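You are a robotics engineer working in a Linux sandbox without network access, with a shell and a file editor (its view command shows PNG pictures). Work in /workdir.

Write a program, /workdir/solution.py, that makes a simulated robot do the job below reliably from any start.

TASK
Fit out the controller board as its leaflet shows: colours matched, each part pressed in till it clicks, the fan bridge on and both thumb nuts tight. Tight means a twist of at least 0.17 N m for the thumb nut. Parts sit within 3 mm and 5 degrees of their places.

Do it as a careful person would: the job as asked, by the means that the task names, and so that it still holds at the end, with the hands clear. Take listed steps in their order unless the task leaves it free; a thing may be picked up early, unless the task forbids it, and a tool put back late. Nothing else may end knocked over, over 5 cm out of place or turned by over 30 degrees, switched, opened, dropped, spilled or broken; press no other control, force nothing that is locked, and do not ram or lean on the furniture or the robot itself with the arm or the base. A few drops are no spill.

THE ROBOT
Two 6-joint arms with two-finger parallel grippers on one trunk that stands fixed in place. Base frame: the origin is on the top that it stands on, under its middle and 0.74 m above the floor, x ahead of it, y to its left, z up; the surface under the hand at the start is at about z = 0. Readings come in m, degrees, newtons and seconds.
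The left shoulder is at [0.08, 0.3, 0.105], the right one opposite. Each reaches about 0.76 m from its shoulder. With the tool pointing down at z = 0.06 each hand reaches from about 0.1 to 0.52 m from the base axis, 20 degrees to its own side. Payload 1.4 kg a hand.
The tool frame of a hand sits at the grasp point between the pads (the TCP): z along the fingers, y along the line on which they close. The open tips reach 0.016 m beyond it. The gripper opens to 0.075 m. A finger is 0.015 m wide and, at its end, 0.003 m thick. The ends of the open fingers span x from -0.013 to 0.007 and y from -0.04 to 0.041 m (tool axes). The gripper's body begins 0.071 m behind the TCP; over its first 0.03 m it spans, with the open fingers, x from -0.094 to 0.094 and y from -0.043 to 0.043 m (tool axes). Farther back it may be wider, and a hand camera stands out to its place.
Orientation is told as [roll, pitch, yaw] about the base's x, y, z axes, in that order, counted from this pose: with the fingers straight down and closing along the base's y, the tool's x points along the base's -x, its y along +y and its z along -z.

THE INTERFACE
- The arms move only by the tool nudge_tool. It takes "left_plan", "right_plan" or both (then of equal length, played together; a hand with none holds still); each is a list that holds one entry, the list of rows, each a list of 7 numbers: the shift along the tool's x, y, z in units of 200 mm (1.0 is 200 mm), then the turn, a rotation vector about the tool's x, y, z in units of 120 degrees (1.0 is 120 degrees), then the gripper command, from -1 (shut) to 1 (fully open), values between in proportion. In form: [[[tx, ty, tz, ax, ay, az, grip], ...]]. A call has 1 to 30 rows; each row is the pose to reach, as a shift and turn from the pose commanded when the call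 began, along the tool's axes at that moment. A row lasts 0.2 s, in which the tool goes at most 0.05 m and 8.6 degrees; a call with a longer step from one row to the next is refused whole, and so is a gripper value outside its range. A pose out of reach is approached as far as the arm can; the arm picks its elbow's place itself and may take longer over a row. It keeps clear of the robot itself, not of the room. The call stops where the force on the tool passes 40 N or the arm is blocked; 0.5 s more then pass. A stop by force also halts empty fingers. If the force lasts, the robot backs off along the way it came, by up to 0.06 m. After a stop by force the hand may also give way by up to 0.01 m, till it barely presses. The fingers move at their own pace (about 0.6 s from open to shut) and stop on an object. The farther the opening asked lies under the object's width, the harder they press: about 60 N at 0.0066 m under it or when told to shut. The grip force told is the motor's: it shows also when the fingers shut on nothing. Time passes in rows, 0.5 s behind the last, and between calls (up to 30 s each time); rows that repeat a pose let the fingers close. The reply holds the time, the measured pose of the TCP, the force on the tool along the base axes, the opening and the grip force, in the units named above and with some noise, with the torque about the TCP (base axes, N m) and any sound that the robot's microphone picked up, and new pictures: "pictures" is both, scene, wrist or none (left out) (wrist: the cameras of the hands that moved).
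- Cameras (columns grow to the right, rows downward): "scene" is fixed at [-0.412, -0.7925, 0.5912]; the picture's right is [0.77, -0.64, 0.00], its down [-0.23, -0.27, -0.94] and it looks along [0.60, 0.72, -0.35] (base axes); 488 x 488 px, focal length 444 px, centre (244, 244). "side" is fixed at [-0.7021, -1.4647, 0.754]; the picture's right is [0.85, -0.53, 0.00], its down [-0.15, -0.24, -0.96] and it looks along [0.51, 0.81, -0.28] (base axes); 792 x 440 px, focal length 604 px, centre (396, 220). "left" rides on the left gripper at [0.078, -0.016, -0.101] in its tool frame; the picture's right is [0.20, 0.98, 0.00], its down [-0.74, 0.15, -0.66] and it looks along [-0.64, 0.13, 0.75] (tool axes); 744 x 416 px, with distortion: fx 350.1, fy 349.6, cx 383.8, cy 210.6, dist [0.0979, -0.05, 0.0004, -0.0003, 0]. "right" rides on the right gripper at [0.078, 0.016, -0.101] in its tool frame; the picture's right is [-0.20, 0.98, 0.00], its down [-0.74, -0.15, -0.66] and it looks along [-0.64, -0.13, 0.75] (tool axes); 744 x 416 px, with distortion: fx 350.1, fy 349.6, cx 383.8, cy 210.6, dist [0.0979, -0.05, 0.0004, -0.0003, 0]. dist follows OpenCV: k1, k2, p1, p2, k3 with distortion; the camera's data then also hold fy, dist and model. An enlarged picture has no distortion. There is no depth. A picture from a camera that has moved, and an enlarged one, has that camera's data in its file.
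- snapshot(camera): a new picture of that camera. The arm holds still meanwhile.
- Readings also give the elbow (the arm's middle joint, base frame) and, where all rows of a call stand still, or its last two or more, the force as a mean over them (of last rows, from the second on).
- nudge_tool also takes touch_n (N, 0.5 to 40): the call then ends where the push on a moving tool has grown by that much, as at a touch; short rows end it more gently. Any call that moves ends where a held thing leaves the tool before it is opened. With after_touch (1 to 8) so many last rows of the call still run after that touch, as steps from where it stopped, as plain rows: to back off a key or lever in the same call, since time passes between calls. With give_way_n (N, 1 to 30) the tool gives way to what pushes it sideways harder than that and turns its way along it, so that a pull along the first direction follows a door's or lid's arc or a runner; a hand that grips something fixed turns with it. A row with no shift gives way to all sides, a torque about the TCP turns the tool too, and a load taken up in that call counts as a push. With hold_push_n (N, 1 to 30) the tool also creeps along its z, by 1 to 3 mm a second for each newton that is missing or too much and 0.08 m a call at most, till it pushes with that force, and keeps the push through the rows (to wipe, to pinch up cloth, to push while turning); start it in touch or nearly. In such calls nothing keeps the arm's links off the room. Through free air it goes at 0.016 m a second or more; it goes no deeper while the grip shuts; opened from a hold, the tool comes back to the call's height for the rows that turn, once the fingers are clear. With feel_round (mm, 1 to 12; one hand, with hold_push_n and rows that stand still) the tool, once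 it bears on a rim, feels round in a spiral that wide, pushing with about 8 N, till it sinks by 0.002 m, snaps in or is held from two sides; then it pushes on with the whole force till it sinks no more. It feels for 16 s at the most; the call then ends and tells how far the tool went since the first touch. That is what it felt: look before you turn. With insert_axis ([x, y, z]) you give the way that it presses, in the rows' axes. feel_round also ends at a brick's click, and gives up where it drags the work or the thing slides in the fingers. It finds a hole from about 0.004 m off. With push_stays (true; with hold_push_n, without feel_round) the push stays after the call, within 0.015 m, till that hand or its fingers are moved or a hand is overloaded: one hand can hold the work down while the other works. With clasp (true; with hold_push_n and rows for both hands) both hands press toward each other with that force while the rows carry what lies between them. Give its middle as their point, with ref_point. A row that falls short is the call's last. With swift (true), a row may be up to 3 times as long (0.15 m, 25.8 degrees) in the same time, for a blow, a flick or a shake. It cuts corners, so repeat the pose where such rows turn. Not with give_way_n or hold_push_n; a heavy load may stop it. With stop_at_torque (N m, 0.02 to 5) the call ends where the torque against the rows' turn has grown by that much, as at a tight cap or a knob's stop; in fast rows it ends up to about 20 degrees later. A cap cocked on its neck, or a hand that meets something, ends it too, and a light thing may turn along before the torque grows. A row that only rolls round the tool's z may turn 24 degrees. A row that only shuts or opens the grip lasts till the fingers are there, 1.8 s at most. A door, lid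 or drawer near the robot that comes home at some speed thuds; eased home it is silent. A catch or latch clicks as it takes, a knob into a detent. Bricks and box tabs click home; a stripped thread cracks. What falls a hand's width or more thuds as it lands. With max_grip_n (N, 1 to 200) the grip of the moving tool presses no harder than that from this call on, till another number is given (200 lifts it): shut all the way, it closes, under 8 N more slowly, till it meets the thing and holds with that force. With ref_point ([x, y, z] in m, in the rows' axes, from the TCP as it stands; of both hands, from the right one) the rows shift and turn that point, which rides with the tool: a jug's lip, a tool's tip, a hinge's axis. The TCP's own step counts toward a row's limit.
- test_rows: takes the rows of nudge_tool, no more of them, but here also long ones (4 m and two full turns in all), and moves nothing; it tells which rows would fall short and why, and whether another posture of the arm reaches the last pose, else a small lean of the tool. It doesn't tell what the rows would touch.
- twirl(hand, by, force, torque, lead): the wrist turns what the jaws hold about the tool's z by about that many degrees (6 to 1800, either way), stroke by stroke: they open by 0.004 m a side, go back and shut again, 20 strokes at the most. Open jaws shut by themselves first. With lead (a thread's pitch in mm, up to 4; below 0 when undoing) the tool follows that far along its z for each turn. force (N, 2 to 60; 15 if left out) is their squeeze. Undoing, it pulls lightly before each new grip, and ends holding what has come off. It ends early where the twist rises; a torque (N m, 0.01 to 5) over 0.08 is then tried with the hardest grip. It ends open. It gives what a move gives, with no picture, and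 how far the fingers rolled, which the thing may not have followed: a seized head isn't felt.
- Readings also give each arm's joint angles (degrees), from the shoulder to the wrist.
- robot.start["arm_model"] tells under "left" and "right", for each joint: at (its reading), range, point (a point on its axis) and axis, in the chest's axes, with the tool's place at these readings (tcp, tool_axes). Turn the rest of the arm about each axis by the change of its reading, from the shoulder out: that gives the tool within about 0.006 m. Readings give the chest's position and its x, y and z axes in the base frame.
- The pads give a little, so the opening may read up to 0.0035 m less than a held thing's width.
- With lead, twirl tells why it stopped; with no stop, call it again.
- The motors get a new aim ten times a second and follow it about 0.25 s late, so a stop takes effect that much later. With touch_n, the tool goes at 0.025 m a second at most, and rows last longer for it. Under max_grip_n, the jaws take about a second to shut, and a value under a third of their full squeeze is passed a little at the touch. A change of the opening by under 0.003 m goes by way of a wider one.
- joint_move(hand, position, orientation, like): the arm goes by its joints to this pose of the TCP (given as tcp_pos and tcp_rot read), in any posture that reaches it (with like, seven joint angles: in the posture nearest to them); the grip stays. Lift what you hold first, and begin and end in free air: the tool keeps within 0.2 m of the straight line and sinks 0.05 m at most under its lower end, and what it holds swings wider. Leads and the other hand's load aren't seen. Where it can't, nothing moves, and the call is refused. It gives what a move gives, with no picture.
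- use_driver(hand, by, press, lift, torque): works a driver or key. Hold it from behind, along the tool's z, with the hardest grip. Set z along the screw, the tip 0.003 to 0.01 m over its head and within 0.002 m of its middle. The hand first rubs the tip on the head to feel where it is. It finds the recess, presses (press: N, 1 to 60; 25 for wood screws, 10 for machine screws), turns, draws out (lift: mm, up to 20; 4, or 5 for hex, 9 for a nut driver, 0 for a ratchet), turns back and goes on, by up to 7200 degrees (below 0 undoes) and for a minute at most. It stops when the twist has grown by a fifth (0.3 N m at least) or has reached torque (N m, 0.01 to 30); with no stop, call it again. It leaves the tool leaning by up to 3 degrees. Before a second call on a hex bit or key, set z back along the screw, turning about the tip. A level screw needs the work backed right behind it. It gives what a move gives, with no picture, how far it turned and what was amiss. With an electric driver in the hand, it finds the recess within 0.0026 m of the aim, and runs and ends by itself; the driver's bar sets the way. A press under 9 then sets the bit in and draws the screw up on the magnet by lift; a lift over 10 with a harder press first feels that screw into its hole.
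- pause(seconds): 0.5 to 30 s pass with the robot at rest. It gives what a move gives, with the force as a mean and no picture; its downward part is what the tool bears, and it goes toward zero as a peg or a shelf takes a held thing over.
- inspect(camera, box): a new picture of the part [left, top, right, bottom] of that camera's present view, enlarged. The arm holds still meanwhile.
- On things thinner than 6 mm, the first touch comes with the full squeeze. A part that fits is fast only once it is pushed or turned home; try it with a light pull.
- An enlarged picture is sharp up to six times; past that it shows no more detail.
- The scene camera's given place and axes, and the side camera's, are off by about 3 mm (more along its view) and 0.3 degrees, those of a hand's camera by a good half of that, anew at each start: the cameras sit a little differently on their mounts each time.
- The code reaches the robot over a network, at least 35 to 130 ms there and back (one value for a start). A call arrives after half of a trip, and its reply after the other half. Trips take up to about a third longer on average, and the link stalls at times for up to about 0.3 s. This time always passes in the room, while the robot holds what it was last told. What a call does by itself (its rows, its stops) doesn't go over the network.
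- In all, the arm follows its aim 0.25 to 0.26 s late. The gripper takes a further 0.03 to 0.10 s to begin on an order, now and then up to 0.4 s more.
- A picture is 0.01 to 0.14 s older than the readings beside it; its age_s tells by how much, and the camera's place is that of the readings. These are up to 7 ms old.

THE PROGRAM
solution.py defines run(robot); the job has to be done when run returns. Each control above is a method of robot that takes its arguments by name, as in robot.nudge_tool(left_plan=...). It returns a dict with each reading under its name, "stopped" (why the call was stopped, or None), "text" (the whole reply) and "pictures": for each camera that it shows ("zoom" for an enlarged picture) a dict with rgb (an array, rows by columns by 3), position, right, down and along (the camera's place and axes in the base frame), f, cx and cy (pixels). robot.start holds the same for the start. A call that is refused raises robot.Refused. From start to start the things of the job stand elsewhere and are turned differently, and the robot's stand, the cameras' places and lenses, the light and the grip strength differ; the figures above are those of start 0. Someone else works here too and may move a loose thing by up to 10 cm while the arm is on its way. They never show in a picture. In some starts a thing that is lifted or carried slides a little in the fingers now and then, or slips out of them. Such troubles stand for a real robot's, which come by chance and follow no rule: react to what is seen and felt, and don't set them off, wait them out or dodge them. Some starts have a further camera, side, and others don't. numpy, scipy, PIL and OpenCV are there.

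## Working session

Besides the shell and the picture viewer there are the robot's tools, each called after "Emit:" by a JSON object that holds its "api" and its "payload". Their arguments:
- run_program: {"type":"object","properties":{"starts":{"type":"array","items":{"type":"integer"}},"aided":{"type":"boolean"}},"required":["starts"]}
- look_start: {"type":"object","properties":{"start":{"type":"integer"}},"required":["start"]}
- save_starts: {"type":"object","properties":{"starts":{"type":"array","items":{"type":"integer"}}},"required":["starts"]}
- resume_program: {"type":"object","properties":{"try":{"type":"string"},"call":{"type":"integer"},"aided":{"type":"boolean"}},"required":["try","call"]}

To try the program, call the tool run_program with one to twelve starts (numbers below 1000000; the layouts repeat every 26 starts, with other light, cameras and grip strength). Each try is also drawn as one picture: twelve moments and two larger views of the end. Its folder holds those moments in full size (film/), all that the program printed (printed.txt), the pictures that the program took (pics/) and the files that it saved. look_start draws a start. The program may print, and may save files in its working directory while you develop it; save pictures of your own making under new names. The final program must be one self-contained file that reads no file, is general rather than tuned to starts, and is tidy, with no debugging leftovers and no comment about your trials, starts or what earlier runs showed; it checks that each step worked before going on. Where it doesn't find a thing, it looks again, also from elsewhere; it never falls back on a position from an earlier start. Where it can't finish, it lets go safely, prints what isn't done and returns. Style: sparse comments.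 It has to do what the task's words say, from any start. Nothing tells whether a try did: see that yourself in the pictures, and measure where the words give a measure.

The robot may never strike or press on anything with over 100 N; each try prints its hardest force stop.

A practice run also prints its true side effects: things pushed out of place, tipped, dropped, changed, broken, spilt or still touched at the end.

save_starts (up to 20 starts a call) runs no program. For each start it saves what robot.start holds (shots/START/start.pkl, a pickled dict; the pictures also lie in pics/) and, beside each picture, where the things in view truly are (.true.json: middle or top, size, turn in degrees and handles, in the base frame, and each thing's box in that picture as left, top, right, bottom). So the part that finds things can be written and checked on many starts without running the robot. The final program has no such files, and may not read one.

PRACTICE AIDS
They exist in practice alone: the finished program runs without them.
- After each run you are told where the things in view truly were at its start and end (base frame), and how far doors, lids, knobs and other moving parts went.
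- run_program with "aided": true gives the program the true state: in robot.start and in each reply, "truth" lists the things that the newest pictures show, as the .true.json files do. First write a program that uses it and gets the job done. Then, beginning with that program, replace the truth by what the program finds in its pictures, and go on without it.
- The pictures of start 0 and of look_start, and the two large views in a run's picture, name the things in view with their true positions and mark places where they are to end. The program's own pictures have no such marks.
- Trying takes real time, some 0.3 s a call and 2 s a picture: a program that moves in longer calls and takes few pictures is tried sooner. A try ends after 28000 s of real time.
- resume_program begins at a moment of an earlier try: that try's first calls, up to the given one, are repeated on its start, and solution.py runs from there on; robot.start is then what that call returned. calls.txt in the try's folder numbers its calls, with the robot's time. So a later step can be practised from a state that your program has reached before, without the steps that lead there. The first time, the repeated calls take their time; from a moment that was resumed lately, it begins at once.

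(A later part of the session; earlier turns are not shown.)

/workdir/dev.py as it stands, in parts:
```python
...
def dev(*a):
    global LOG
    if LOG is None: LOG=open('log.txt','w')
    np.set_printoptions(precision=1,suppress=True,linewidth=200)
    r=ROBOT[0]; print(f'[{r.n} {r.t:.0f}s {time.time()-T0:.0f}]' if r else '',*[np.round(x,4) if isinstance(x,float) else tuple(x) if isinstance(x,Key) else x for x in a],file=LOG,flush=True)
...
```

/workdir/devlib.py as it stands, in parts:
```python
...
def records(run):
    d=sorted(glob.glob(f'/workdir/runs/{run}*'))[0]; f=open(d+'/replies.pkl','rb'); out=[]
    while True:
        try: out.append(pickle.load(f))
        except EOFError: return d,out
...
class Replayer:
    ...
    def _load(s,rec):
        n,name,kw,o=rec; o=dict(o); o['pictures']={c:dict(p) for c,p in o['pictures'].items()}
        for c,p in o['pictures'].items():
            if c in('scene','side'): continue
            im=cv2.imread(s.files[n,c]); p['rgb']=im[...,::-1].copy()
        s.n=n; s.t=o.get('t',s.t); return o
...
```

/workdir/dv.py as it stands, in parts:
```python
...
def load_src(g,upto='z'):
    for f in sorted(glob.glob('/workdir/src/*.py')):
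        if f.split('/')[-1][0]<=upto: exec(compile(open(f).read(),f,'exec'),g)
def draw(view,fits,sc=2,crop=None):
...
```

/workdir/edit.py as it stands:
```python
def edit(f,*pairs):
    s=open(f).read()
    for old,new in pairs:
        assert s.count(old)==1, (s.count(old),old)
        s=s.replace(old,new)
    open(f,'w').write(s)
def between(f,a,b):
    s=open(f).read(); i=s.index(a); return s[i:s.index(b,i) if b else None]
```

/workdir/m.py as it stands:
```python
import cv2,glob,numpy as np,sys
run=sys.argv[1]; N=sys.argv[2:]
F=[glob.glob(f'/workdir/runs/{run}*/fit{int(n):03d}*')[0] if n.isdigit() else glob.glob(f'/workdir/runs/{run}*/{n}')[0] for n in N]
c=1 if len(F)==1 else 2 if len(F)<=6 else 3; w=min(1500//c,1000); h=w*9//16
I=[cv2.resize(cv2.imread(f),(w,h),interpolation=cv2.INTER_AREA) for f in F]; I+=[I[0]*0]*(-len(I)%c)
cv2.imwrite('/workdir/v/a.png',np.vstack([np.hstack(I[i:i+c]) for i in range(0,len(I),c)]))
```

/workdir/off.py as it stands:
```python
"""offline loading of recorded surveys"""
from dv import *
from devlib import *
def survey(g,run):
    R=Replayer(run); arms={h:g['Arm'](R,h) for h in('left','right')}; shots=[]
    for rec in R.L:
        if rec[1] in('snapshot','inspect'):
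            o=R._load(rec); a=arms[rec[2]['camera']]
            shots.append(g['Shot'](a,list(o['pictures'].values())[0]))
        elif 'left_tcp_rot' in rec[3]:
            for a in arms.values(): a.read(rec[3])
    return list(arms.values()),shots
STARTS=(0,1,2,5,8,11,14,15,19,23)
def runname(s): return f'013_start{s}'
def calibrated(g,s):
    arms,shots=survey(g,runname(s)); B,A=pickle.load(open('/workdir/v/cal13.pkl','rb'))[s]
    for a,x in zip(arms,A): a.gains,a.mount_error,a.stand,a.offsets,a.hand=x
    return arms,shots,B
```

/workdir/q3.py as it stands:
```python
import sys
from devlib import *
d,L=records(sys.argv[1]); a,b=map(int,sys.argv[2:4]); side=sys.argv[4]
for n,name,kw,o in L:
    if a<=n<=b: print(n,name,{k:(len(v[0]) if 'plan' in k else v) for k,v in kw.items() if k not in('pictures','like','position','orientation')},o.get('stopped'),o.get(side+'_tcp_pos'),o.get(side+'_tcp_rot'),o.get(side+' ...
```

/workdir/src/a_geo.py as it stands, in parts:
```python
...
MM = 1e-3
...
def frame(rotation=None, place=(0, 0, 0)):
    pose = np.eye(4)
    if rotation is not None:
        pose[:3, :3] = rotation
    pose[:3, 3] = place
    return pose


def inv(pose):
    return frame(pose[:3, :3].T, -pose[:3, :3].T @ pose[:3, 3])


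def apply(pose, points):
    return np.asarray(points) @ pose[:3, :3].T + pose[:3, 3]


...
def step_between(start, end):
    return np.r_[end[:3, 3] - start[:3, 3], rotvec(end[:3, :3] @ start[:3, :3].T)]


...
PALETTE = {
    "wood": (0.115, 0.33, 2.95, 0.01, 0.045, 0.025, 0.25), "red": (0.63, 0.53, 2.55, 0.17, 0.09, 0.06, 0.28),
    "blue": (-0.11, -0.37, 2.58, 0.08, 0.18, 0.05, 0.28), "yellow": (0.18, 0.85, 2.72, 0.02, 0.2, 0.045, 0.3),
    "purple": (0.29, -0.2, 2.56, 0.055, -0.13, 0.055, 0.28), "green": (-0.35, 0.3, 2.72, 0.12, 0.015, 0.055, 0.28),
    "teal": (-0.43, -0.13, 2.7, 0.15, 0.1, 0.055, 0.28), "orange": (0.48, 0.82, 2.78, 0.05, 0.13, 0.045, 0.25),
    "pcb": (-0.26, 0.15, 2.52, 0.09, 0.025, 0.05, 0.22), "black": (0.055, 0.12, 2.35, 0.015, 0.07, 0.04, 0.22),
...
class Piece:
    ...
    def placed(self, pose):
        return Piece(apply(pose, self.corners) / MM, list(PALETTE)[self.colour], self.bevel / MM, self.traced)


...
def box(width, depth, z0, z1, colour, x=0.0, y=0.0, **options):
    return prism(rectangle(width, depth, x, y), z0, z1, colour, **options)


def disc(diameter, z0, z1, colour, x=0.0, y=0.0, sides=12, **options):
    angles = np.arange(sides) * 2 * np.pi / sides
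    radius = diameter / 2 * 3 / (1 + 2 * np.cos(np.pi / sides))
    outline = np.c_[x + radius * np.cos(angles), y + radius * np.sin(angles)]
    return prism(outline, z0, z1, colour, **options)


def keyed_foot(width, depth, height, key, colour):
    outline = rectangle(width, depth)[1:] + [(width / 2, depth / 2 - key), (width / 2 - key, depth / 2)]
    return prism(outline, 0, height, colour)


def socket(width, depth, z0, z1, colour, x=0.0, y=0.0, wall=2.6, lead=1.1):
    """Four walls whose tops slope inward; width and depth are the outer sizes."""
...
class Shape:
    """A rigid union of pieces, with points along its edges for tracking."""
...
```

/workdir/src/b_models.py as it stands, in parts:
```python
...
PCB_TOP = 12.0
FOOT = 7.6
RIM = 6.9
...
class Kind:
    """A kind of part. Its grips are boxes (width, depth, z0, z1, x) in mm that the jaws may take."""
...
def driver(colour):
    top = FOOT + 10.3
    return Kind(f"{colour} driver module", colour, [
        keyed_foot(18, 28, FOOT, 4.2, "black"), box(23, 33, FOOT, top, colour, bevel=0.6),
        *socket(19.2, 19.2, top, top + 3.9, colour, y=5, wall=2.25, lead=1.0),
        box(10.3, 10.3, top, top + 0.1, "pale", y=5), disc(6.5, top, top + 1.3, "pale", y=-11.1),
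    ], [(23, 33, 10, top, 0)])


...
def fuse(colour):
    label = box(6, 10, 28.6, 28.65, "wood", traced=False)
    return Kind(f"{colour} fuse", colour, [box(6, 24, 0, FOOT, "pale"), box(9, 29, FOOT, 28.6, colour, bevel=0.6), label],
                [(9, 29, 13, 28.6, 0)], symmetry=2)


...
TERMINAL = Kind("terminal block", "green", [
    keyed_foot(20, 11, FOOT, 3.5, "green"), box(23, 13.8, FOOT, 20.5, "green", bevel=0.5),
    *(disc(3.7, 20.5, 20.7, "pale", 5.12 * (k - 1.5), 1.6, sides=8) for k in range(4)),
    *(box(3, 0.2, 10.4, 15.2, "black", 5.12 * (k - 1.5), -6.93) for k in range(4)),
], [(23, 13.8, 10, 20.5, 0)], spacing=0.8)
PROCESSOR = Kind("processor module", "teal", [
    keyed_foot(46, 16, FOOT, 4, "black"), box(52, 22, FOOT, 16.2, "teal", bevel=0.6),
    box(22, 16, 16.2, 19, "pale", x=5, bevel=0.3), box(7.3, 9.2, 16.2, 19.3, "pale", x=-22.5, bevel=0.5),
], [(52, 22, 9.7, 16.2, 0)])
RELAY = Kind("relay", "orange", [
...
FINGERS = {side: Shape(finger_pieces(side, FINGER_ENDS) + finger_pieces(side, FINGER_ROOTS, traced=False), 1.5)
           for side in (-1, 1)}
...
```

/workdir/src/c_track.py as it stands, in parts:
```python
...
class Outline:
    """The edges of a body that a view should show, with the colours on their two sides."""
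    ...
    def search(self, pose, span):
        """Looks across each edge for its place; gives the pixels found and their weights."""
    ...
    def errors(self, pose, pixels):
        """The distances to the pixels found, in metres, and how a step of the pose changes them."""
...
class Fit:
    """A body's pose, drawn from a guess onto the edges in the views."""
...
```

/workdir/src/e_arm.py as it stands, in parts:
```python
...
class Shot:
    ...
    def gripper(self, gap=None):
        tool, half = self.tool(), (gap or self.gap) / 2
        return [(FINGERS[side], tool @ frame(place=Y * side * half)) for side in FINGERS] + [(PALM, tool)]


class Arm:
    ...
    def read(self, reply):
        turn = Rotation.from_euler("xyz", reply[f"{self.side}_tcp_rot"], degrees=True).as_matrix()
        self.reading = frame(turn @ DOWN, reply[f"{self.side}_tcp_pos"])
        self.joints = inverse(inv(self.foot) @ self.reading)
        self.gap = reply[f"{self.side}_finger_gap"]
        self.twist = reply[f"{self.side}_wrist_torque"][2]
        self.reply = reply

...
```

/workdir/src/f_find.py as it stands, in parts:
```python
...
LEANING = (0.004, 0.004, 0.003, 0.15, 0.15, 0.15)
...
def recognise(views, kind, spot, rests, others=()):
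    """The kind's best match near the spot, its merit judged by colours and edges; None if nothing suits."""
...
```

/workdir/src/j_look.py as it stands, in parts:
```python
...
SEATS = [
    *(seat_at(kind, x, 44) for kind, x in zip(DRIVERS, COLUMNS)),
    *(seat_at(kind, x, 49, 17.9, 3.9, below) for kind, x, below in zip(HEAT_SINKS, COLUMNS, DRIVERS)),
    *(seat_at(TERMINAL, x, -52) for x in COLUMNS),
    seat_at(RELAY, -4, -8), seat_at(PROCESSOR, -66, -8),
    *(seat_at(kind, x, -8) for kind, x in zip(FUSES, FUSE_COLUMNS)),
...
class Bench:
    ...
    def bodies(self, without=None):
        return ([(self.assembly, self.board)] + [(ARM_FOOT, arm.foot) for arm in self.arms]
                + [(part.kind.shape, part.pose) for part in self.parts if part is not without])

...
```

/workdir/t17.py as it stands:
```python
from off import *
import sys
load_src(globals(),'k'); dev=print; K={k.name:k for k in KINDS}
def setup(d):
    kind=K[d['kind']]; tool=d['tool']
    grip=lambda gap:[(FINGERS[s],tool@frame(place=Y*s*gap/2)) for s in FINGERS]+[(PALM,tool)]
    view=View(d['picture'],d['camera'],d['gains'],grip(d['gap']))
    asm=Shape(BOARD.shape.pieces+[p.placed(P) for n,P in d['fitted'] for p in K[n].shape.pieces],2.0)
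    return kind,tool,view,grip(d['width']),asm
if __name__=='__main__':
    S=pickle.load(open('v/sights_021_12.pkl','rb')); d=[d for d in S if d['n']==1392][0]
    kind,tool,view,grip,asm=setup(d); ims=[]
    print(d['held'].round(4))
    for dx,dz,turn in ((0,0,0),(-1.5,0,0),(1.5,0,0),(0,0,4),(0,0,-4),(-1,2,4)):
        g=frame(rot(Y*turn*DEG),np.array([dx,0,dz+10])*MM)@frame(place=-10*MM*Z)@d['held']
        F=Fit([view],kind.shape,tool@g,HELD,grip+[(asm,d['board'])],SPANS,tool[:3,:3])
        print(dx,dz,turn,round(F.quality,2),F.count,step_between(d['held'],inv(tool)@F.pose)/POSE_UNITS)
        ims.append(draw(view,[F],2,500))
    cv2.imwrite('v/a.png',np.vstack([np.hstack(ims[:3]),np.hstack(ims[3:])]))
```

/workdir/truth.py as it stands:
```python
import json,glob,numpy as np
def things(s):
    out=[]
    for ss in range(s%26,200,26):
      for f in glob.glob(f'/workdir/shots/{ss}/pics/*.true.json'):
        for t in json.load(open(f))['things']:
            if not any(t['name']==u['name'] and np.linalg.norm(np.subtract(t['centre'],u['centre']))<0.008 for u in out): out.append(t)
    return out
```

```bash
cd /workdir; grep -n -B7 -A3 "TROUBLE" runs/022_start27/log.txt | cut -c1-170 | tail -42; cat q1.py
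```

```text
1-[76 131s 113] calib [8, 10] rms [1.22, 0.92, 2.99, 0.88, 0.68, 0.4] stand [-4.3  0.1 -0.6] [array([-0.4,  0.7,  0.3,  3.3, -2.2,  0.5]), array([ 0.1,  0.2,  0.3,  2.4, 
2-[76 131s 211] stock [('terminal block', 0.6, 1.0), ('terminal block', 0.59, 1.0), ('blue fuse', 0.58, 1.0)] 20
3-[76 131s 211] CHECKPOINT 0 call 76
4-[76 131s 211] plan red driver module right (0, 1, -1, 0, 0) final True cost 0.3
5-[78 165s 226] examine 1 red driver module None
6-[80 170s 229] found again [119.9  85.7  10.9] 0.7118 1.0
7:[80 170s 229] TROUBLE red driver module Failed('it is not where it was')
8-[82 174s 231] examine 2 red driver module 1.02 0.94 [  6.7   0.9  -0.1   0.    0.1 -88.6]
9-[84 180s 234] plan red driver module left (0, 0, -1, -10, 0) final True cost 0.7
10-[87 188s 239] examine 3 red driver module 0.99 0.87 [-0.6  0.2 -0.6  0.  -0.  -0.2]
--
73-[205 436s 402] examine 25 purple heat sink 0.93 0.86 [-1.2  2.  -0.  -0.   0.   8.2]
74-[208 444s 406] picked [ 1.3 -1.4 -0.2] gap 0.013 w 0.014
75-[212 451s 413]   rival 0.3 0.53
76-[212 451s 413] sight 26 0.53 109 0.78 714 inhand [-0.8 -1.1  2.2 -0.3 -7.9 -0.5] host [ 0.5 -0.   0.7 -0.2 -0.1  0. ]
77-[213 457s 417] entered [ 1.1  1.2 -1.1  0.3 -0.1  0. ] [2.3, -7.0, 3.4] False
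78-[214 458s 418]   press 9 [-2.3  0.5 -5.7] [0.1, 0.3, 8.2] []
79-[215 460s 419]   press 19 [-5.5  0.3 -9.8] [0.0, -0.9, 18.6] []
80:[216 461s 421] TROUBLE purple heat sink Halted('stopped in row 2 (left hand): the arm was blocked; the commanded pose is now the measured one')
81-[220 473s 430]   rival 0.42 0.45
82-[220 473s 430] sight 27 0.42 100 0.0 0 inhand [-0.3 -0.4  0.  -0.2  0.3 -0. ] host [0. 0. 0. 0. 0. 0.]
83-[227 486s 437] plan purple heat sink right (0, 0, 1, 0, 0) final True cost 0.1
--
175-[391 829s 663] entered [-0.2  1.   0.6  0.1 -0.4  0.1] [0.9, -0.1, 1.7] False
176-[392 830s 664]   press 9 [-0.5 -0.3 -1.1] [2.8, 2.9, 9.2] ['heard: snap']
177-[394 831s 665] sight 56 0.67 201 0.82 845 inhand [-0.   0.  -0.5  0.   0.2 -0. ] host [-0.2  0.6  0.8 -0.  -0.1 -0.1]
178-[394 831s 665] SEATED processor module right 22 true-held(tool) [ 0.3  0.  -0.3 -0.1  0.5  0.2] true-now [ 0.3  0.   0.2 -0.1  0.3  0.2]
179-[397 834s 667] CHECKPOINT 14 call 397
180-[397 834s 668] plan red fuse right (0, 0, 1, -30, 0) final True cost 2.6
181-[400 844s 673] examine 57 red fuse 0.96 0.87 [ 3.7 -2.1  0.2 -0.  -0.  -0. ]
182:[403 852s 676] TROUBLE red fuse Failed('the fingers met something')
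183-[404 853s 676] plan red fuse right (0, 0, -1, -30, 0) final True cost 2.8
184-[406 856s 679] examine 58 red fuse 0.98 0.9 [ 1.3 -1.   0.1  0.  -0.   0. ]
185-[408 861s 681] picked [-0.3  0.4 -0.7] gap 0.0083 w 0.009
186:[412 867s 685] TROUBLE red fuse Halted('out of reach')
187-[414 873s 690]   rival 0.36 0.49
188-[414 873s 690] sight 59 0.36 57 0.0 0 inhand [ 0.1 -0.8 -0.6 -0.4 -0.2 -0.2] host [0. 0. 0. 0. 0. 0.]
189-[419 880s 694] plan red fuse right (0, 0, 1, 0, 0) final True cost 0.1
from devlib import *
from dv import *
import sys
d,L=records(sys.argv[1]); a,b=map(int,sys.argv[2:4])
for n,name,kw,o in L[a:b]:
    side=kw.get('hand') or kw.get('camera') or ('left' if 'left_plan' in kw else 'right')
    rows=len(kw[side+'_plan'][0]) if side+'_plan' in kw else ''
    ex=[l[:150] for l in o['text'].split('\n') if 'reach' in l or 'heard' in l or 'stop' in l]
    print(n,name[:8],side[0],rows,o.get('t',''),o.get(side+'_tcp_pos',''),[round(x) for x in np.delete(o[side+'_joint angles'],2)] if side+'_joint angles' in o else '',o.get(side+'_finger_gap',''),*ex)
```

```bash
cd /workdir; python q1.py 022_start27 399 414; python - <<'E'
from devlib import *
d,L=records('022_start27')
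print(L[411][3]['text'][:900])
E
python m.py 022_start27 26 27 25 59
```

```text
399 nudge_to r 22 843.8 [0.6066, -0.3539, 0.0634] [-4, 46, 58, 45, 99, 14] 0.0185 stops so far: 1
400 inspect r     
401 nudge_to r 12 847.2 [0.6093, -0.3567, 0.0365] [-4, 47, 62, 40, 99, 14] 0.0185 stops so far: 1
402 nudge_to r 8 849.4 [0.6123, -0.3558, 0.0401] [-4, 47, 61, 40, 98, 14] 0.0185 stops so far: 1
403 nudge_to r 8 851.6 [0.6093, -0.3565, 0.0358] [-4, 47, 62, 40, 98, 14] 0.0185 stops so far: 1
404 nudge_to r 3 852.8 [0.6093, -0.3552, 0.0557] [-4, 47, 58, 45, 98, 14] 0.0185 stops so far: 1
405 nudge_to r 13 856.1 [0.611, -0.3567, 0.0598] [-4, 47, 56, 46, 98, 14] 0.0185 stops so far: 1
406 inspect r     
407 nudge_to r 12 859.5 [0.6117, -0.358, 0.0389] [-4, 47, 60, 41, 98, 14] 0.0185 stops so far: 1
408 nudge_to r 3 860.9 [0.6122, -0.358, 0.039] [-4, 47, 60, 41, 98, 14] 0.0083 stops so far: 1
409 nudge_to r 3 862.1 [0.6116, -0.3578, 0.0608] [-4, 47, 56, 46, 98, 14] 0.0083 stops so far: 1
410 nudge_to r 21 864.5 [0.5841, -0.3362, 0.0986] [-2, 62, 17, 81, 99, 15] 0.0082 right hand out of reach, approached as far as the arm can: row 8 (row 8: the arm can't take that pose from this posture; short by 0.008 m and 0.0 degr stops so far: 1
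411 joint_mo r  865.4 [0.5877, -0.3365, 0.1022] [-2, 59, 21, 78, 99, 15] 0.0082 stops so far: 1
412 nudge_to r 5 867.0 [0.609, -0.3546, 0.076] [-4, 49, 48, 53, 99, 14] 0.0082 stops so far: 1
413 nudge_to r 26 873.0 [0.4935, -0.3589, 0.0444] [-1, 35, 77, 65, 122, 91] 0.0082 stops so far: 1
t: 865.4
left_tcp_pos: [0.2357, 0.4427, 0.2227]
left_tcp_rot: [-0.4, -15.0, 40.2]
left_ft_force: [0.2, -0.1, 0.0]
left_wrist_torque: [0.0, -0.03, 0.0]
left_finger_gap: 0.0213
left_grip_force: 0.1
left_joint angles: [-39.3, -9.7, 0.0, 89.9, 84.9, 89.9, 0.8]
left_elbow: [0.0413, 0.2843, 0.365]
right_tcp_pos: [0.5877, -0.3365, 0.1022]
right_tcp_rot: [-2.6, -23.5, -18.6]
right_ft_force: [5.8, -0.9, 1.1]
right_wrist_torque: [0.07, -0.12, 0.05]
right_finger_gap: 0.0082
right_grip_force: 54.6
right_joint angles: [-2.4, 59.3, 0.0, 20.9, 77.8, 98.9, 15.0]
right_elbow: [0.3092, -0.3084, 0.2391]
chest position: [0.0001, 0.0002, 0.1049]
chest axes: [[1.0, 0.0, 0.0], [0.0, 1.0, 0.0], [0.0, 0.0, 1.0]]
stops so far: 1
```

View /workdir/v/a.png

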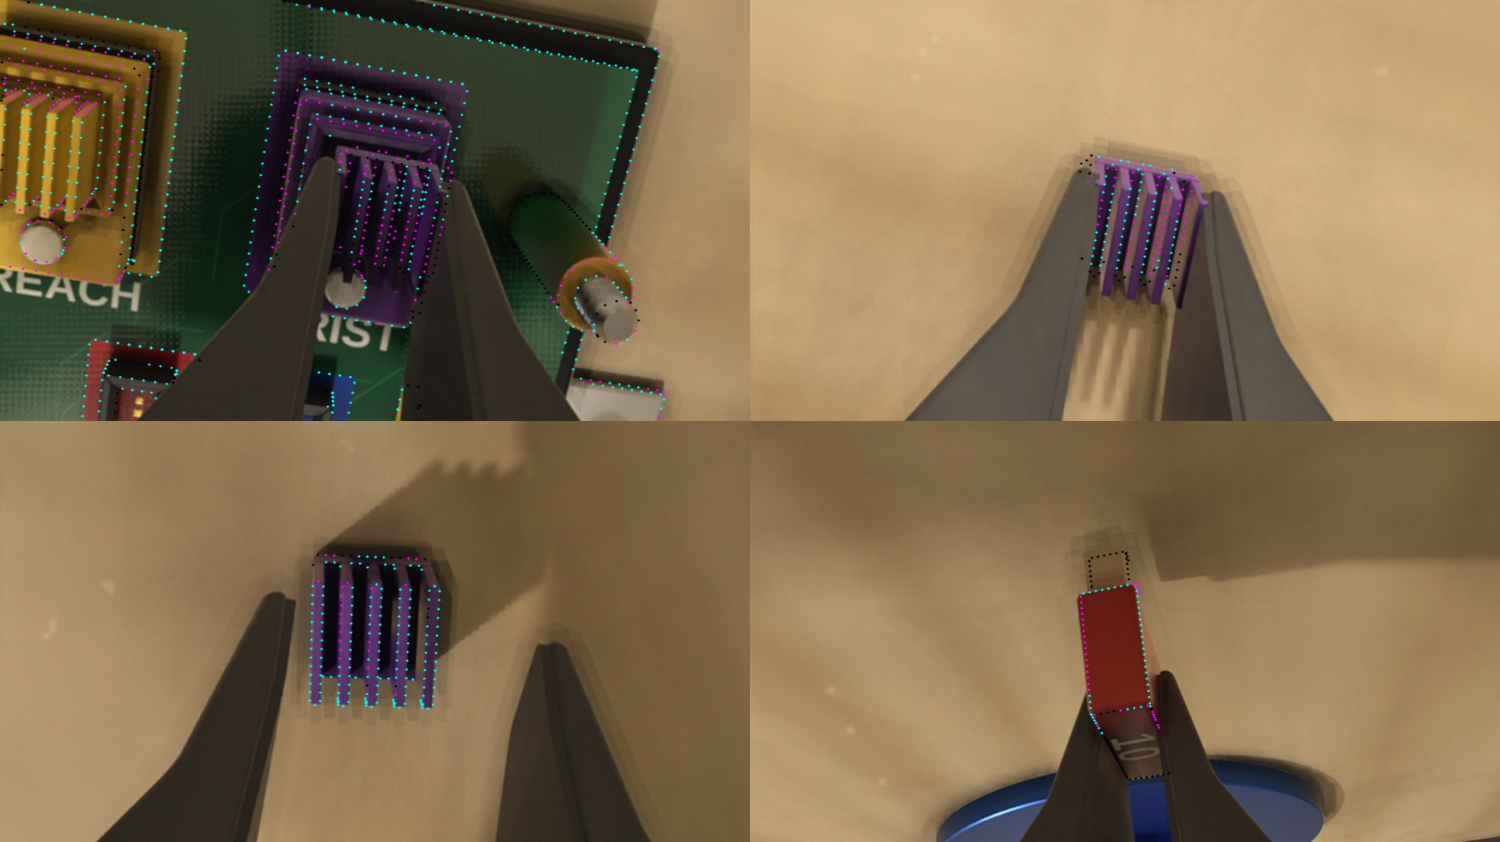

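```bash
cd /workdir; cat > t24.py <<'E'
from t17 import *
def sights(run):
    f=open(glob.glob(f'runs/{run}*')[0]+'/sights.pkl','rb')
    while True:
        try: d=pickle.load(f)
        except EOFError: return
        d['picture']['rgb']=cv2.imdecode(d['picture']['rgb'],1); yield d
if __name__=='__main__':
  for run in ('022_start27','022_start26','022_start40','022_start45'):
    print(run,open(f'runs/{run}/log.txt').readline().split('] [array')[-1][:60].strip())
    out={'left':[],'right':[]}
    for d in sights(run):
        if d['kind'] in('fan bridge',): continue
        kind,tool,view,grip,asm=setup(d)
        both=Shape([p.placed(frame(place=Y*s*d['width']/2)) for s in FINGERS for p in FINGERS[s].pieces])
        view.open[:]=True
        F=Fit([view],both,tool,[.002]*3+[.002]*3,[(kind.shape,tool@d['fit']),(asm,d['host'])],spans=(3,2,1,.6))
        out[d['side']].append(np.r_[(inv(tool)@F.pose)[:3,3]/MM,F.quality,apply(d['fit'],kind.shape.centre)[1]/MM])
    for k,v in out.items():
        if v: v=np.array(v); print(k,len(v),'fingers',np.median(v,0),'sd',v.std(0))
E
python t24.py
```

```text
022_start27 ([-0.8,  1.1,  1.2]), array([-0.2, -1. ,  1.6])] [0.3097, -0
left 10 fingers [-0.82 -0.7  -0.56  0.5  -0.7 ] sd [0.15 0.58 0.11 0.08 0.51]
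right 29 fingers [-1.04 -0.11 -0.72  0.55 -0.06] sd [0.26 0.3  0.15 0.07 0.26]
022_start26 ([-1.1, -1.2, -1.1]), array([-1.2, -1.8,  0.4])] [0.3219, -0
left 7 fingers [-0.77  0.97 -0.59  0.52  0.77] sd [0.24 0.19 0.08 0.09 0.15]
right 33 fingers [-0.32 -0.09 -0.56  0.62 -0.05] sd [0.28 0.28 0.15 0.06 0.25]
022_start40 ([-0.6, -1. , -0.3]), array([ 0.4,  2.3, -0.4])] [0.3122, 0.
left 36 fingers [-0.62  0.17 -0.47  0.55  0.24] sd [0.27 0.35 0.16 0.08 0.3 ]
022_start45 ([ 1.5, -0.1, -1.2]), array([-0.3,  1. , -1.8])] [0.321, -0.
left 14 fingers [-1.32  0.06 -0.61  0.61 -0.  ] sd [0.37 0.25 0.15 0.08 0.24]
right 23 fingers [-0.49  0.11 -0.38  0.64  0.07] sd [0.32 0.25 0.13 0.07 0.25]
```

```bash
cd /workdir; sed -n 68,76p runs/022_start27/log.txt | cut -c1-150; python q1.py 022_start27 211 218; python q3.py 022_start27 213 216 left | cut -c1-260; grep -h -B1 -A1 "press 9" runs/022_*/log.txt runs/021*/log.txt | grep "press 9" | sed 's/.*press 9//' | awk '{print}' | python -c "
import sys,re,numpy as np
V=np.array([[float(x) for x in re.findall(r'-?\d+\.?\d*',l)[:3]]+['snap' in l] for l in sys.stdin])
for s in (0,1): print(s,np.sort(V[V[:,3]==s,2]), np.hypot(*V[V[:,3]==s,:2].T).max())"
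```

```text
[197 425s 394] entered [-0.4 -0.3 -0.5  0.   0.2 -0.1] [-0.7, 1.1, 0.6] True
[199 426s 395] sight 24 0.73 159 0.92 821 inhand [ 0.2 -0.1  0.1 -0.1 -0.   0.1] host [ 0.4 -0.1  0.2 -0.2  0.1 -0. ]
[199 426s 395] SEATED yellow heat sink left 14 true-held(tool) [ 0.6  0.5 -0.1 -0.1  0.1  0. ] true-now [ 0.4  0.6 -0.2 -0.   0.1 -0.1]
[202 429s 398] CHECKPOINT 7 call 202
[202 429s 398] plan purple heat sink left (0, 0, 1, 20, 0) final True cost 1.0
[205 436s 402] examine 25 purple heat sink 0.93 0.86 [-1.2  2.  -0.  -0.   0.   8.2]
[208 444s 406] picked [ 1.3 -1.4 -0.2] gap 0.013 w 0.014
[212 451s 413]   rival 0.3 0.53
[212 451s 413] sight 26 0.53 109 0.78 714 inhand [-0.8 -1.1  2.2 -0.3 -7.9 -0.5] host [ 0.5 -0.   0.7 -0.2 -0.1  0. ]
211 nudge_to l 15 451.2 [0.3618, -0.1811, 0.0765] [66, 60, 32, 75, 105, -114] 0.013
212 inspect l     
213 nudge_to l 23 457.1 [0.3578, -0.1786, 0.0634] [69, 54, 49, 62, 114, -113] 0.013
214 nudge_to l 3 458.3 [0.3549, -0.1795, 0.059] [69, 54, 50, 62, 112, -113] 0.013
215 nudge_to l 3 459.5 [0.3519, -0.1799, 0.0549] [69, 54, 50, 62, 112, -113] 0.013
216 nudge_to l 2 460.9 [0.3576, -0.1783, 0.0622] [69, 54, 50, 62, 115, -113] 0.013 stops so far: 1 stopped in row 2 (left hand): the arm was blocked; the commanded pose is now the measured one
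217 joint_mo l  462.0 [0.3578, -0.1784, 0.0635] [69, 54, 49, 62, 115, -112] 0.013 stops so far: 1
213 nudge_tool {'left_plan': 23} None [0.3578, -0.1786, 0.0634] [5.0, 26.9, -177.4] 0.013 55.4 [2.3, -7.0, 3.4] [0.04, 0.03, 0.02] []
214 nudge_tool {'left_plan': 3} None [0.3549, -0.1795, 0.059] [5.0, 25.8, -177.7] 0.013 55.2 [0.1, 0.3, 8.2] [0.08, 0.04, 0.05] []
215 nudge_tool {'left_plan': 3} None [0.3519, -0.1799, 0.0549] [4.7, 25.2, -178.1] 0.013 55.0 [0.0, -0.9, 18.6] [0.15, 0.04, -0.04] []
216 nudge_tool {'left_plan': 2} stopped in row 2 (left hand): the arm was blocked; the commanded pose is now the measured one [0.3576, -0.1783, 0.0622] [4.5, 27.8, -177.4] 0.013 54.9 [1.1, -2.5, 3.9] [-0.02, -0.06, 0.08] []
0 [-7.3 -5.7 -1.9  0.   0.2  0.5  0.6  1.7  2.2  2.3  2.3  2.4  2.7  2.9
  2.9  2.9  3.   3.   3.1  3.1  3.2  3.3  3.4  3.5  3.7  3.8  3.8  3.8
  4.3  4.9  5. ] 8.598837130682265
1 [-3.6 -3.5 -3.  -2.9 -2.5 -2.5 -2.4 -2.3 -2.3 -2.2 -2.2 -2.2 -2.1 -2.
 -2.  -1.9 -1.9 -1.9 -1.9 -1.8 -1.8 -1.8 -1.7 -1.7 -1.7 -1.7 -1.6 -1.6
 -1.5 -1.5 -1.4 -1.4 -1.4 -1.4 -1.4 -1.3 -1.2 -1.2 -1.1 -1.1 -1.1 -1.
 -1.  -0.9 -0.8 -0.8 -0.6 -0.6 -0.6 -0.6 -0.6 -0.6 -0.3  0.1] 3.0805843601498726
```

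```bash
cd /workdir; python - <<'E'
import re,glob,numpy as np
from devlib import *
np.set_printoptions(precision=1,suppress=True,linewidth=200)
rows=[]
for d in glob.glob('runs/022*'):
    _,L=records(d[5:]); byn={r[0]:r for r in L}
    for l in open(d+'/log.txt'):
        if '] plan' in l: side='left' if 'left' in l else 'right'; n0=None
        if '] examine' in l: n0=int(l[1:].split()[0])
        if '] picked' in l:
            n=int(l[1:].split()[0]); v=[float(x) for x in re.findall(r'-?\d+\.?\d*',l.split('picked')[1])][:3]
            p=byn[n][3][side+'_tcp_pos']; rows.append([np.hypot(p[0]-.06,abs(p[1])-.3),*v,n-n0-1])
R=np.array(rows); R=R[R[:,0].argsort()]
for a,b in ((0,.2),(.2,.3),(.3,.4),(.4,.48),(.48,.7)):
    S=R[(R[:,0]>=a)&(R[:,0]<b)]; print(a,b,len(S),'mean',S[:,1:4].mean(0),'sd',S[:,1:4].std(0),'calls',np.bincount(S[:,4].astype(int)),'z',np.sort(S[:,3])[[0,1,-2,-1]])
E
```

```text
0 0.2 13 mean [ 0.5 -0.3  0.2] sd [0.5 0.4 0.6] calls [ 0 10  3] z [-1.2 -0.5  0.7  1.1]
0.2 0.3 22 mean [ 0.  -0.1 -0. ] sd [0.6 0.5 0.5] calls [ 0 17  3  2] z [-0.9 -0.8  0.8  0.9]
0.3 0.4 23 mean [ 0.1  0.1 -0. ] sd [0.7 0.5 0.5] calls [ 0 18  4  1] z [-1.  -0.8  1.   1.1]
0.4 0.48 23 mean [ 0.   0.1 -0.5] sd [0.7 0.4 0.8] calls [ 0 15  5  3] z [-2.1 -2.1  0.8  1.1]
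0.48 0.7 5 mean [ 0.2  0.4 -0.1] sd [0.6 0.5 0.6] calls [0 4 1] z [-0.7 -0.7 -0.   1. ]
```

```bash
cd /workdir; grep -n "red fuse" runs/022_start26/log.txt | cut -c1-140 | head -14; python -c "
from truth import *
for s in (0,8,15,3):
  print([{k:v for k,v in t.items() if k!='box'} for t in things(s) if t['name'] in('red fuse',)])
print({t['name']:t['size'] for t in things(3)})"
```

```text
2:[76 132s 212] stock [('yellow fuse', 0.6, 1.0), ('yellow driver module', 0.59, 1.0), ('thumb nut', 0.59, 1.0), ('red fuse', 0.67, -0.0), (
147:[328 698s 581] examine 48 red fuse 0.67 0.56 [-1.6 -7.8 -0.3 -0.   0.   0.6]
150:[332 708s 586] plan red fuse right (0, 1, -1, 45, 0) final False cost 6.9
151:[335 717s 592] examine 49 red fuse 0.6 0.42 [-36.3  16.3   0.1  -0.1  -0.  179.7]
152:[335 717s 594] plan red fuse right (0, 1, 1, -55, 0) final False cost 8.1
153:[338 726s 599] examine 50 red fuse 0.71 0.6 [  35.9   -7.2    0.3    0.1    0.  -179.1]
156:[340 726s 602] plan red fuse right (0, 1, -1, 45, 0) final False cost 7.7
157:[343 738s 608] examine 51 red fuse 0.64 0.5 [-34.6   6.7  -0.6  -0.1  -0.  179.2]
158:[343 738s 609] plan red fuse right (0, 1, 1, -55, 0) final False cost 8.4
159:[346 751s 615] examine 52 red fuse 0.69 0.57 [  34.7   -7.4    0.6    0.1    0.  -179.4]
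160:[346 751s 615] TROUBLE red fuse Failed('its place stays unclear')
161:[349 755s 618] examine 53 red fuse 0.74 0.7 [ 0.7  0.3  0.1  0.  -0.   0.4]
164:[351 755s 622] plan red fuse right (0, 1, -1, 45, 0) final False cost 7.6
165:[354 764s 627] examine 54 red fuse 0.65 0.51 [-35.4   6.9  -0.7  -0.1  -0.  178.8]
[{'name': 'red fuse', 'centre': [0.302, -0.242, 0.005], 'size': [0.009, 0.029, 0.029], 'yaw': 179.0, 'tilt': 93, 'foot_top_z': [0.0, 0.011]}]
[{'name': 'red fuse', 'centre': [0.359, 0.069, 0.019], 'size': [0.009, 0.029, 0.029], 'yaw': -112.0, 'tilt': 0, 'foot_top_z': [0.004, 0.033]}]
[{'name': 'red fuse', 'centre': [0.102, 0.001, 0.015], 'size': [0.009, 0.029, 0.029], 'yaw': 103.0, 'tilt': 0, 'foot_top_z': [0.0, 0.029]}]
[{'name': 'red fuse', 'centre': [0.357, -0.278, 0.015], 'size': [0.009, 0.029, 0.029], 'yaw': 68.0, 'tilt': 0, 'foot_top_z': [0.0, 0.029]}]
{'fan bridge': [0.222, 0.04, 0.014], 'red driver module': [0.023, 0.033, 0.022], 'red heat sink': [0.014, 0.014, 0.017], 'blue driver module': [0.023, 0.033, 0.022], 'blue heat sink': [0.014, 0.014, 0.017], 'yellow driver module': [0.023, 0.033, 0.022], 'yellow heat sink': [0.014, 0.014, 0.017], 'purple driver module': [0.023, 0.033, 0.022], 'purple heat sink': [0.014, 0.014, 0.017], 'terminal block': [0.023, 0.014, 0.021], 'processor module': [0.052, 0.022, 0.02], 'relay': [0.026, 0.026, 0.032], 'red fuse': [0.009, 0.029, 0.029]}
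```

```bash
cd /workdir; python m.py 022_start26 48 49 50 51 53 54
```

```text
(no output)
```

View /workdir/v/a.png

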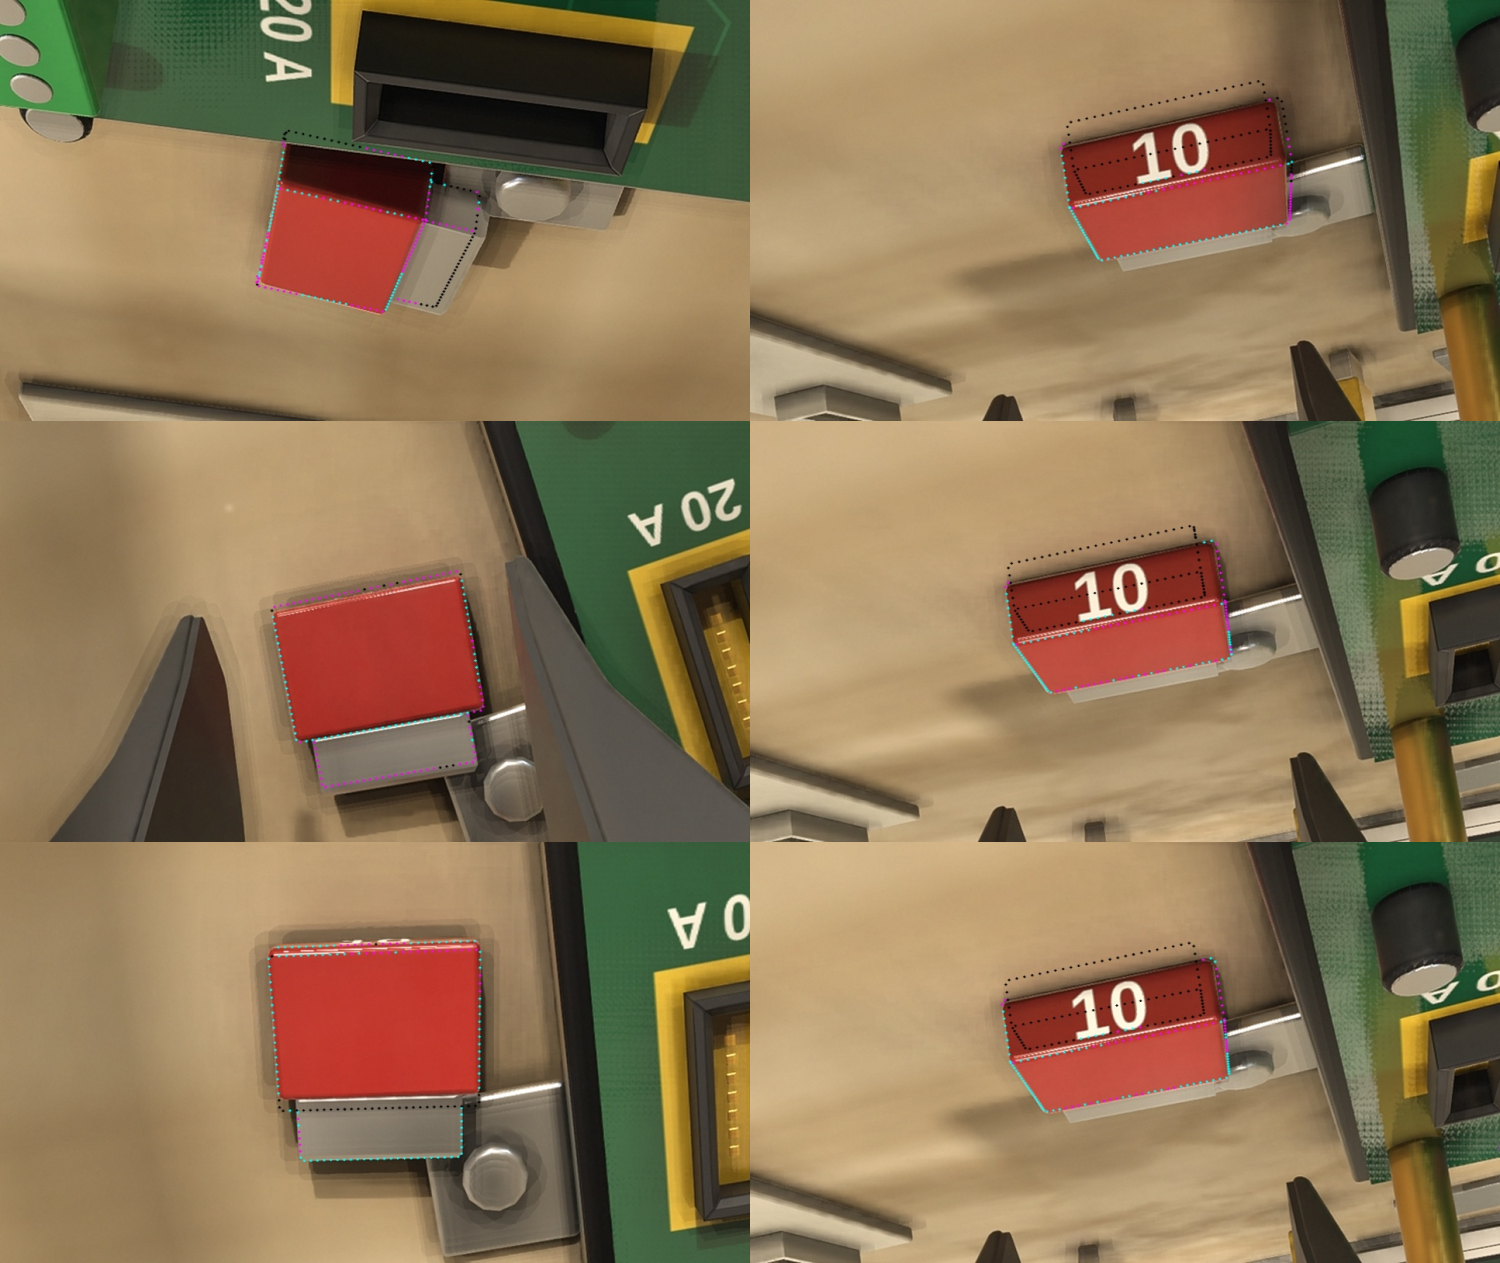

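```bash
cd /workdir; cat > t25.py <<'E'
from t24 import *
import collections
def M_fuse(c,w=9,d=29,z0=9,top=29,fw=6,fd=24,bev=.6): return [box(fw,fd,0,z0,'pale'),box(w,d,z0,top,c,bevel=bev)]
def M_relay(c,w=26,d=26,z0=7.6,top=31.7,fw=22,bev=.6): return [keyed_foot(fw,fw,z0,4,'black'),box(w,d,z0,top,'orange',bevel=bev),disc(4,top,top+.2,'black',8.2,8.2,sides=8)]
def M_terminal(c,w=23,d=13.8,z0=7.6,top=20.5,fw=20,fd=11,bev=.5): return [keyed_foot(fw,fd,z0,3.5,'green'),box(w,d,z0,top,'green',bevel=bev),*(disc(3.7,top,top+.2,'pale',5.12*(k-1.5),1.6,sides=8) for k in range(4)),*(box(3,.2,10.4,15.2,'black',5.12*(k-1.5),-d/2-.03) for k in range(4))]
def M_driver(c,w=23,d=33,z0=7.6,top=17.9,rim=3.9,fw=18,fd=28,bev=.6): return [keyed_foot(fw,fd,z0,4.2,'black'),box(w,d,z0,top,c,bevel=bev),*socket(19.2,19.2,top,top+rim,c,y=5,wall=2.25,lead=1.),box(10.3,10.3,top,top+.1,'pale',y=5),disc(6.5,top,top+1.3,'pale',y=-11.1)]
def M_sink(c,w=14,base=4.6,top=17,fin=1.15): return [box(w,w,0,base,c,bevel=.3)]+[box(fin,w,base,top,c,x=(w-fin)/4*k) for k in range(-2,3)]
def M_processor(c,w=52,d=22,z0=7.6,top=16.2,chip=19,usb=19.3,fw=46,fd=16): return [keyed_foot(fw,fd,z0,4,'black'),box(w,d,z0,top,'teal',bevel=.6),box(22,16,top,chip,'pale',x=5,bevel=.3),box(7.3,9.2,top,usb,'pale',x=-22.5,bevel=.5)]
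data=collections.defaultdict(list)
for run in ('022_start27','022_start26','022_start40','022_start45'):
    S=list(sights(run)); log=open(f'runs/{run}/log.txt').read().split('\n')
    seated=[int(log[i-1].split('sight ')[1].split()[0]) for i,l in enumerate(log) if 'SEATED' in l]
    for j,d in enumerate(S):
        if d['i'] in seated:
            kind=K[d['kind']]; now=d['tool']@d['fit']
            true=min((d['host']@s.pose@t for s in SEATS if s.kind is kind for t in kind.turns),key=lambda P:np.linalg.norm(step_between(now,P)*[1,1,1,.03,.03,.03]))
            held=inv(d['tool'])@true; name=[n for n in('fuse','relay','terminal','driver','sink','processor') if n in d['kind']][0]
            if np.linalg.norm((held-S[j-1]['fit'])[:3,3])<.003 and len(data[name])<16:
                for e in (d,S[j-1]):
                    _,tool,view,grip,asm=setup(e); data[name].append((view,tool@held,grip+[(asm,e['host'])],list(PALETTE)[kind.colour]))
import inspect
for name,D in data.items():
    M=globals()['M_'+name]; P={k:p.default for k,p in list(inspect.signature(M).parameters.items())[1:]}
    def cost(P):
        sh={}; tot=0
        for view,pose,others,c in D:
            if c not in sh: sh[c]=Shape(M(c,**P),1.0)
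            o=Outline(view,sh[c],pose,others); px,w=o.search(pose,1.2*MM); e=o.errors(pose,px)[0]/MM
            tot+=(w*np.exp(-e**2/(2*.3**2))).sum()/(len(w)+20)
        return -tot/len(D)
    c0=cost(P)
    for step in (.5,.25):
        for k in P:
            cs=[cost(dict(P,**{k:max(P[k]+s*step,0)})) for s in(-2,-1,0,1,2)]; P[k]=round(max(P[k]+(np.argmin(cs)-2)*step,0),2)
    print(name,len(D),round(c0,3),round(cost(P),3),{k:float(v) for k,v in P.items()},flush=True)
E
time python t25.py
```

```text
driver 16 -0.328 -0.331 {'w': 23.0, 'd': 33.0, 'z0': 7.85, 'top': 17.65, 'rim': 4.15, 'fw': 17.0, 'fd': 27.5, 'bev': 0.35}
sink 16 -0.268 -0.269 {'w': 14.0, 'base': 4.85, 'top': 17.0, 'fin': 1.15}
terminal 16 -0.254 -0.279 {'w': 22.5, 'd': 14.05, 'z0': 7.85, 'top': 20.75, 'fw': 18.5, 'fd': 11.0, 'bev': 0.25}
relay 8 -0.2 -0.223 {'w': 25.5, 'd': 25.75, 'z0': 7.85, 'top': 31.45, 'fw': 21.25, 'bev': 0.35}
processor 8 -0.285 -0.338 {'w': 52.0, 'd': 22.5, 'z0': 8.1, 'top': 16.7, 'chip': 19.25, 'usb': 19.3, 'fw': 45.75, 'fd': 16.0}
fuse 16 -0.191 -0.234 {'w': 9.0, 'd': 28.5, 'z0': 8.25, 'top': 28.25, 'fw': 6.0, 'fd': 23.75, 'bev': 0.6}
real	2m17.686s
user	3m43.843s
sys	0m0.867s
```

```bash
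cd /workdir; python - <<'E'
from edit import *
edit('src/b_models.py',
 ("FOOT = 7.6","FOOT = 8.0"),("top = FOOT + 10.3","top = 17.9"),
 ("""    label = box(6, 10, 28.6, 28.65, "wood", traced=False)
    return Kind(f"{colour} fuse", colour, [box(6, 24, 0, FOOT, "pale"), box(9, 29, FOOT, 28.6, colour, bevel=0.6), label],
                [(9, 29, 13, 28.6, 0)], symmetry=2)""",
  """    label = box(6, 10, 28.7, 28.75, "wood", traced=False)
    return Kind(f"{colour} fuse", colour, [box(6, 24, 0, 8.7, "pale"), box(9, 28.8, 8.7, 28.7, colour, bevel=0.6), label],
                [(9, 28.8, 13, 28.7, 0)], symmetry=2)"""),
 ("""box(23, 13.8, FOOT, 20.5, "green", bevel=0.5),
    *(disc(3.7, 20.5, 20.7,""","""box(22.8, 13.9, FOOT, 20.8, "green", bevel=0.4),
    *(disc(3.7, 20.8, 21,"""),("5.12 * (k - 1.5), -6.93)","5.12 * (k - 1.5), -6.98)"),("[(23, 13.8, 10, 20.5, 0)]","[(22.8, 13.9, 10, 20.8, 0)]"),
 ("""box(52, 22, FOOT, 16.2, "teal", bevel=0.6),
    box(22, 16, 16.2, 19, "pale", x=5, bevel=0.3), box(7.3, 9.2, 16.2, 19.3, "pale", x=-22.5, bevel=0.5),
], [(52, 22, 9.7, 16.2, 0)])""","""box(52, 22.2, FOOT, 16.6, "teal", bevel=0.6),
    box(22, 16, 16.6, 19.2, "pale", x=5, bevel=0.3), box(7.3, 9.2, 16.6, 19.5, "pale", x=-22.5, bevel=0.5),
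], [(52, 22.2, 9.7, 16.6, 0)])"""))
E
cat > t26.py <<'E'
"""offline examine on recorded zooms: t26.py RUN CK 'kind' n..."""
from off import *
import sys,os
def job_at(run,ck,g):
    load_src(g); exec(open('/workdir/dev.py').read(),g); g['dev']=lambda *a:None
    R=Replayer(run); job,_=g['restore'](R,f'{R.d}/ck{ck:02d}.pkl'); return R,job
def shot_at(R,job,n,g):
    i=[r[0] for r in R.L].index(n); rec=R.L[i]; arm=[a for a in job.arms if a.side==rec[2]['camera']][0]
    arm.read([r for r in R.L[:i] if 'left_tcp_rot' in r[3]][-1][3]); return g['Shot'](arm,list(R._load(rec)['pictures'].values())[0])
if __name__=='__main__':
    R,job=job_at(sys.argv[1],int(sys.argv[2]),globals()); part=[p for p in job.parts if p.kind.name==sys.argv[3]][0]; ims=[]
    for n in map(int,sys.argv[4:]):
        shot=shot_at(R,job,n,globals()); others=shot.gripper()+job.bodies(part); v=shot.view(); t=time.time()
        m=recognise([v],part.kind,part.middle,part.kind.rests,others)
        F=Fit([v],part.kind.shape,m.pose,[1e-5]*6,others,spans=(.7,)); F2=Fit([v],part.kind.shape,part.pose,LEANING,others,spans=(4,3,2,1,.7))
        print(n,round(m.merit,2),round(F.quality,2),m.middle/MM,m.pose[:3,2],'prior q',round(F2.quality,2),round(time.time()-t,1)); ims.append(draw(v,[F],2,370))
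    ims+=[ims[0]*0]*(-len(ims)%4); cv2.imwrite('/workdir/v/a.png',np.vstack([np.hstack(ims[i:i+4]) for i in range(0,len(ims),4)]))
E
python t26.py 022_start26 14 'red fuse' 328 335 338 343 346 349 354
```

```text
328 0.75 0.67 [ 295.4  -256.71    5.84] [-0.98  0.18 -0.07] prior q 0.83 2.2
335 0.63 0.52 [ 287.14 -249.22    3.22] [ 0.98 -0.18  0.07] prior q 0.89 2.0
338 0.81 0.8 [ 294.94 -250.67    4.62] [-0.98  0.19  0.  ] prior q 0.88 0.6
343 0.56 0.37 [ 286.53 -248.93    3.94] [ 0.98 -0.2  -0.  ] prior q 0.9 1.8
346 0.78 0.77 [ 295.08 -251.29    4.55] [-0.98  0.2   0.  ] prior q 0.87 0.7
349 0.83 0.83 [ 294.61 -250.72    4.79] [-0.99  0.17 -0.  ] prior q 0.96 0.6
354 0.63 0.5 [ 287.01 -249.25    3.56] [ 0.98 -0.18  0.07] prior q 0.9 1.6
```

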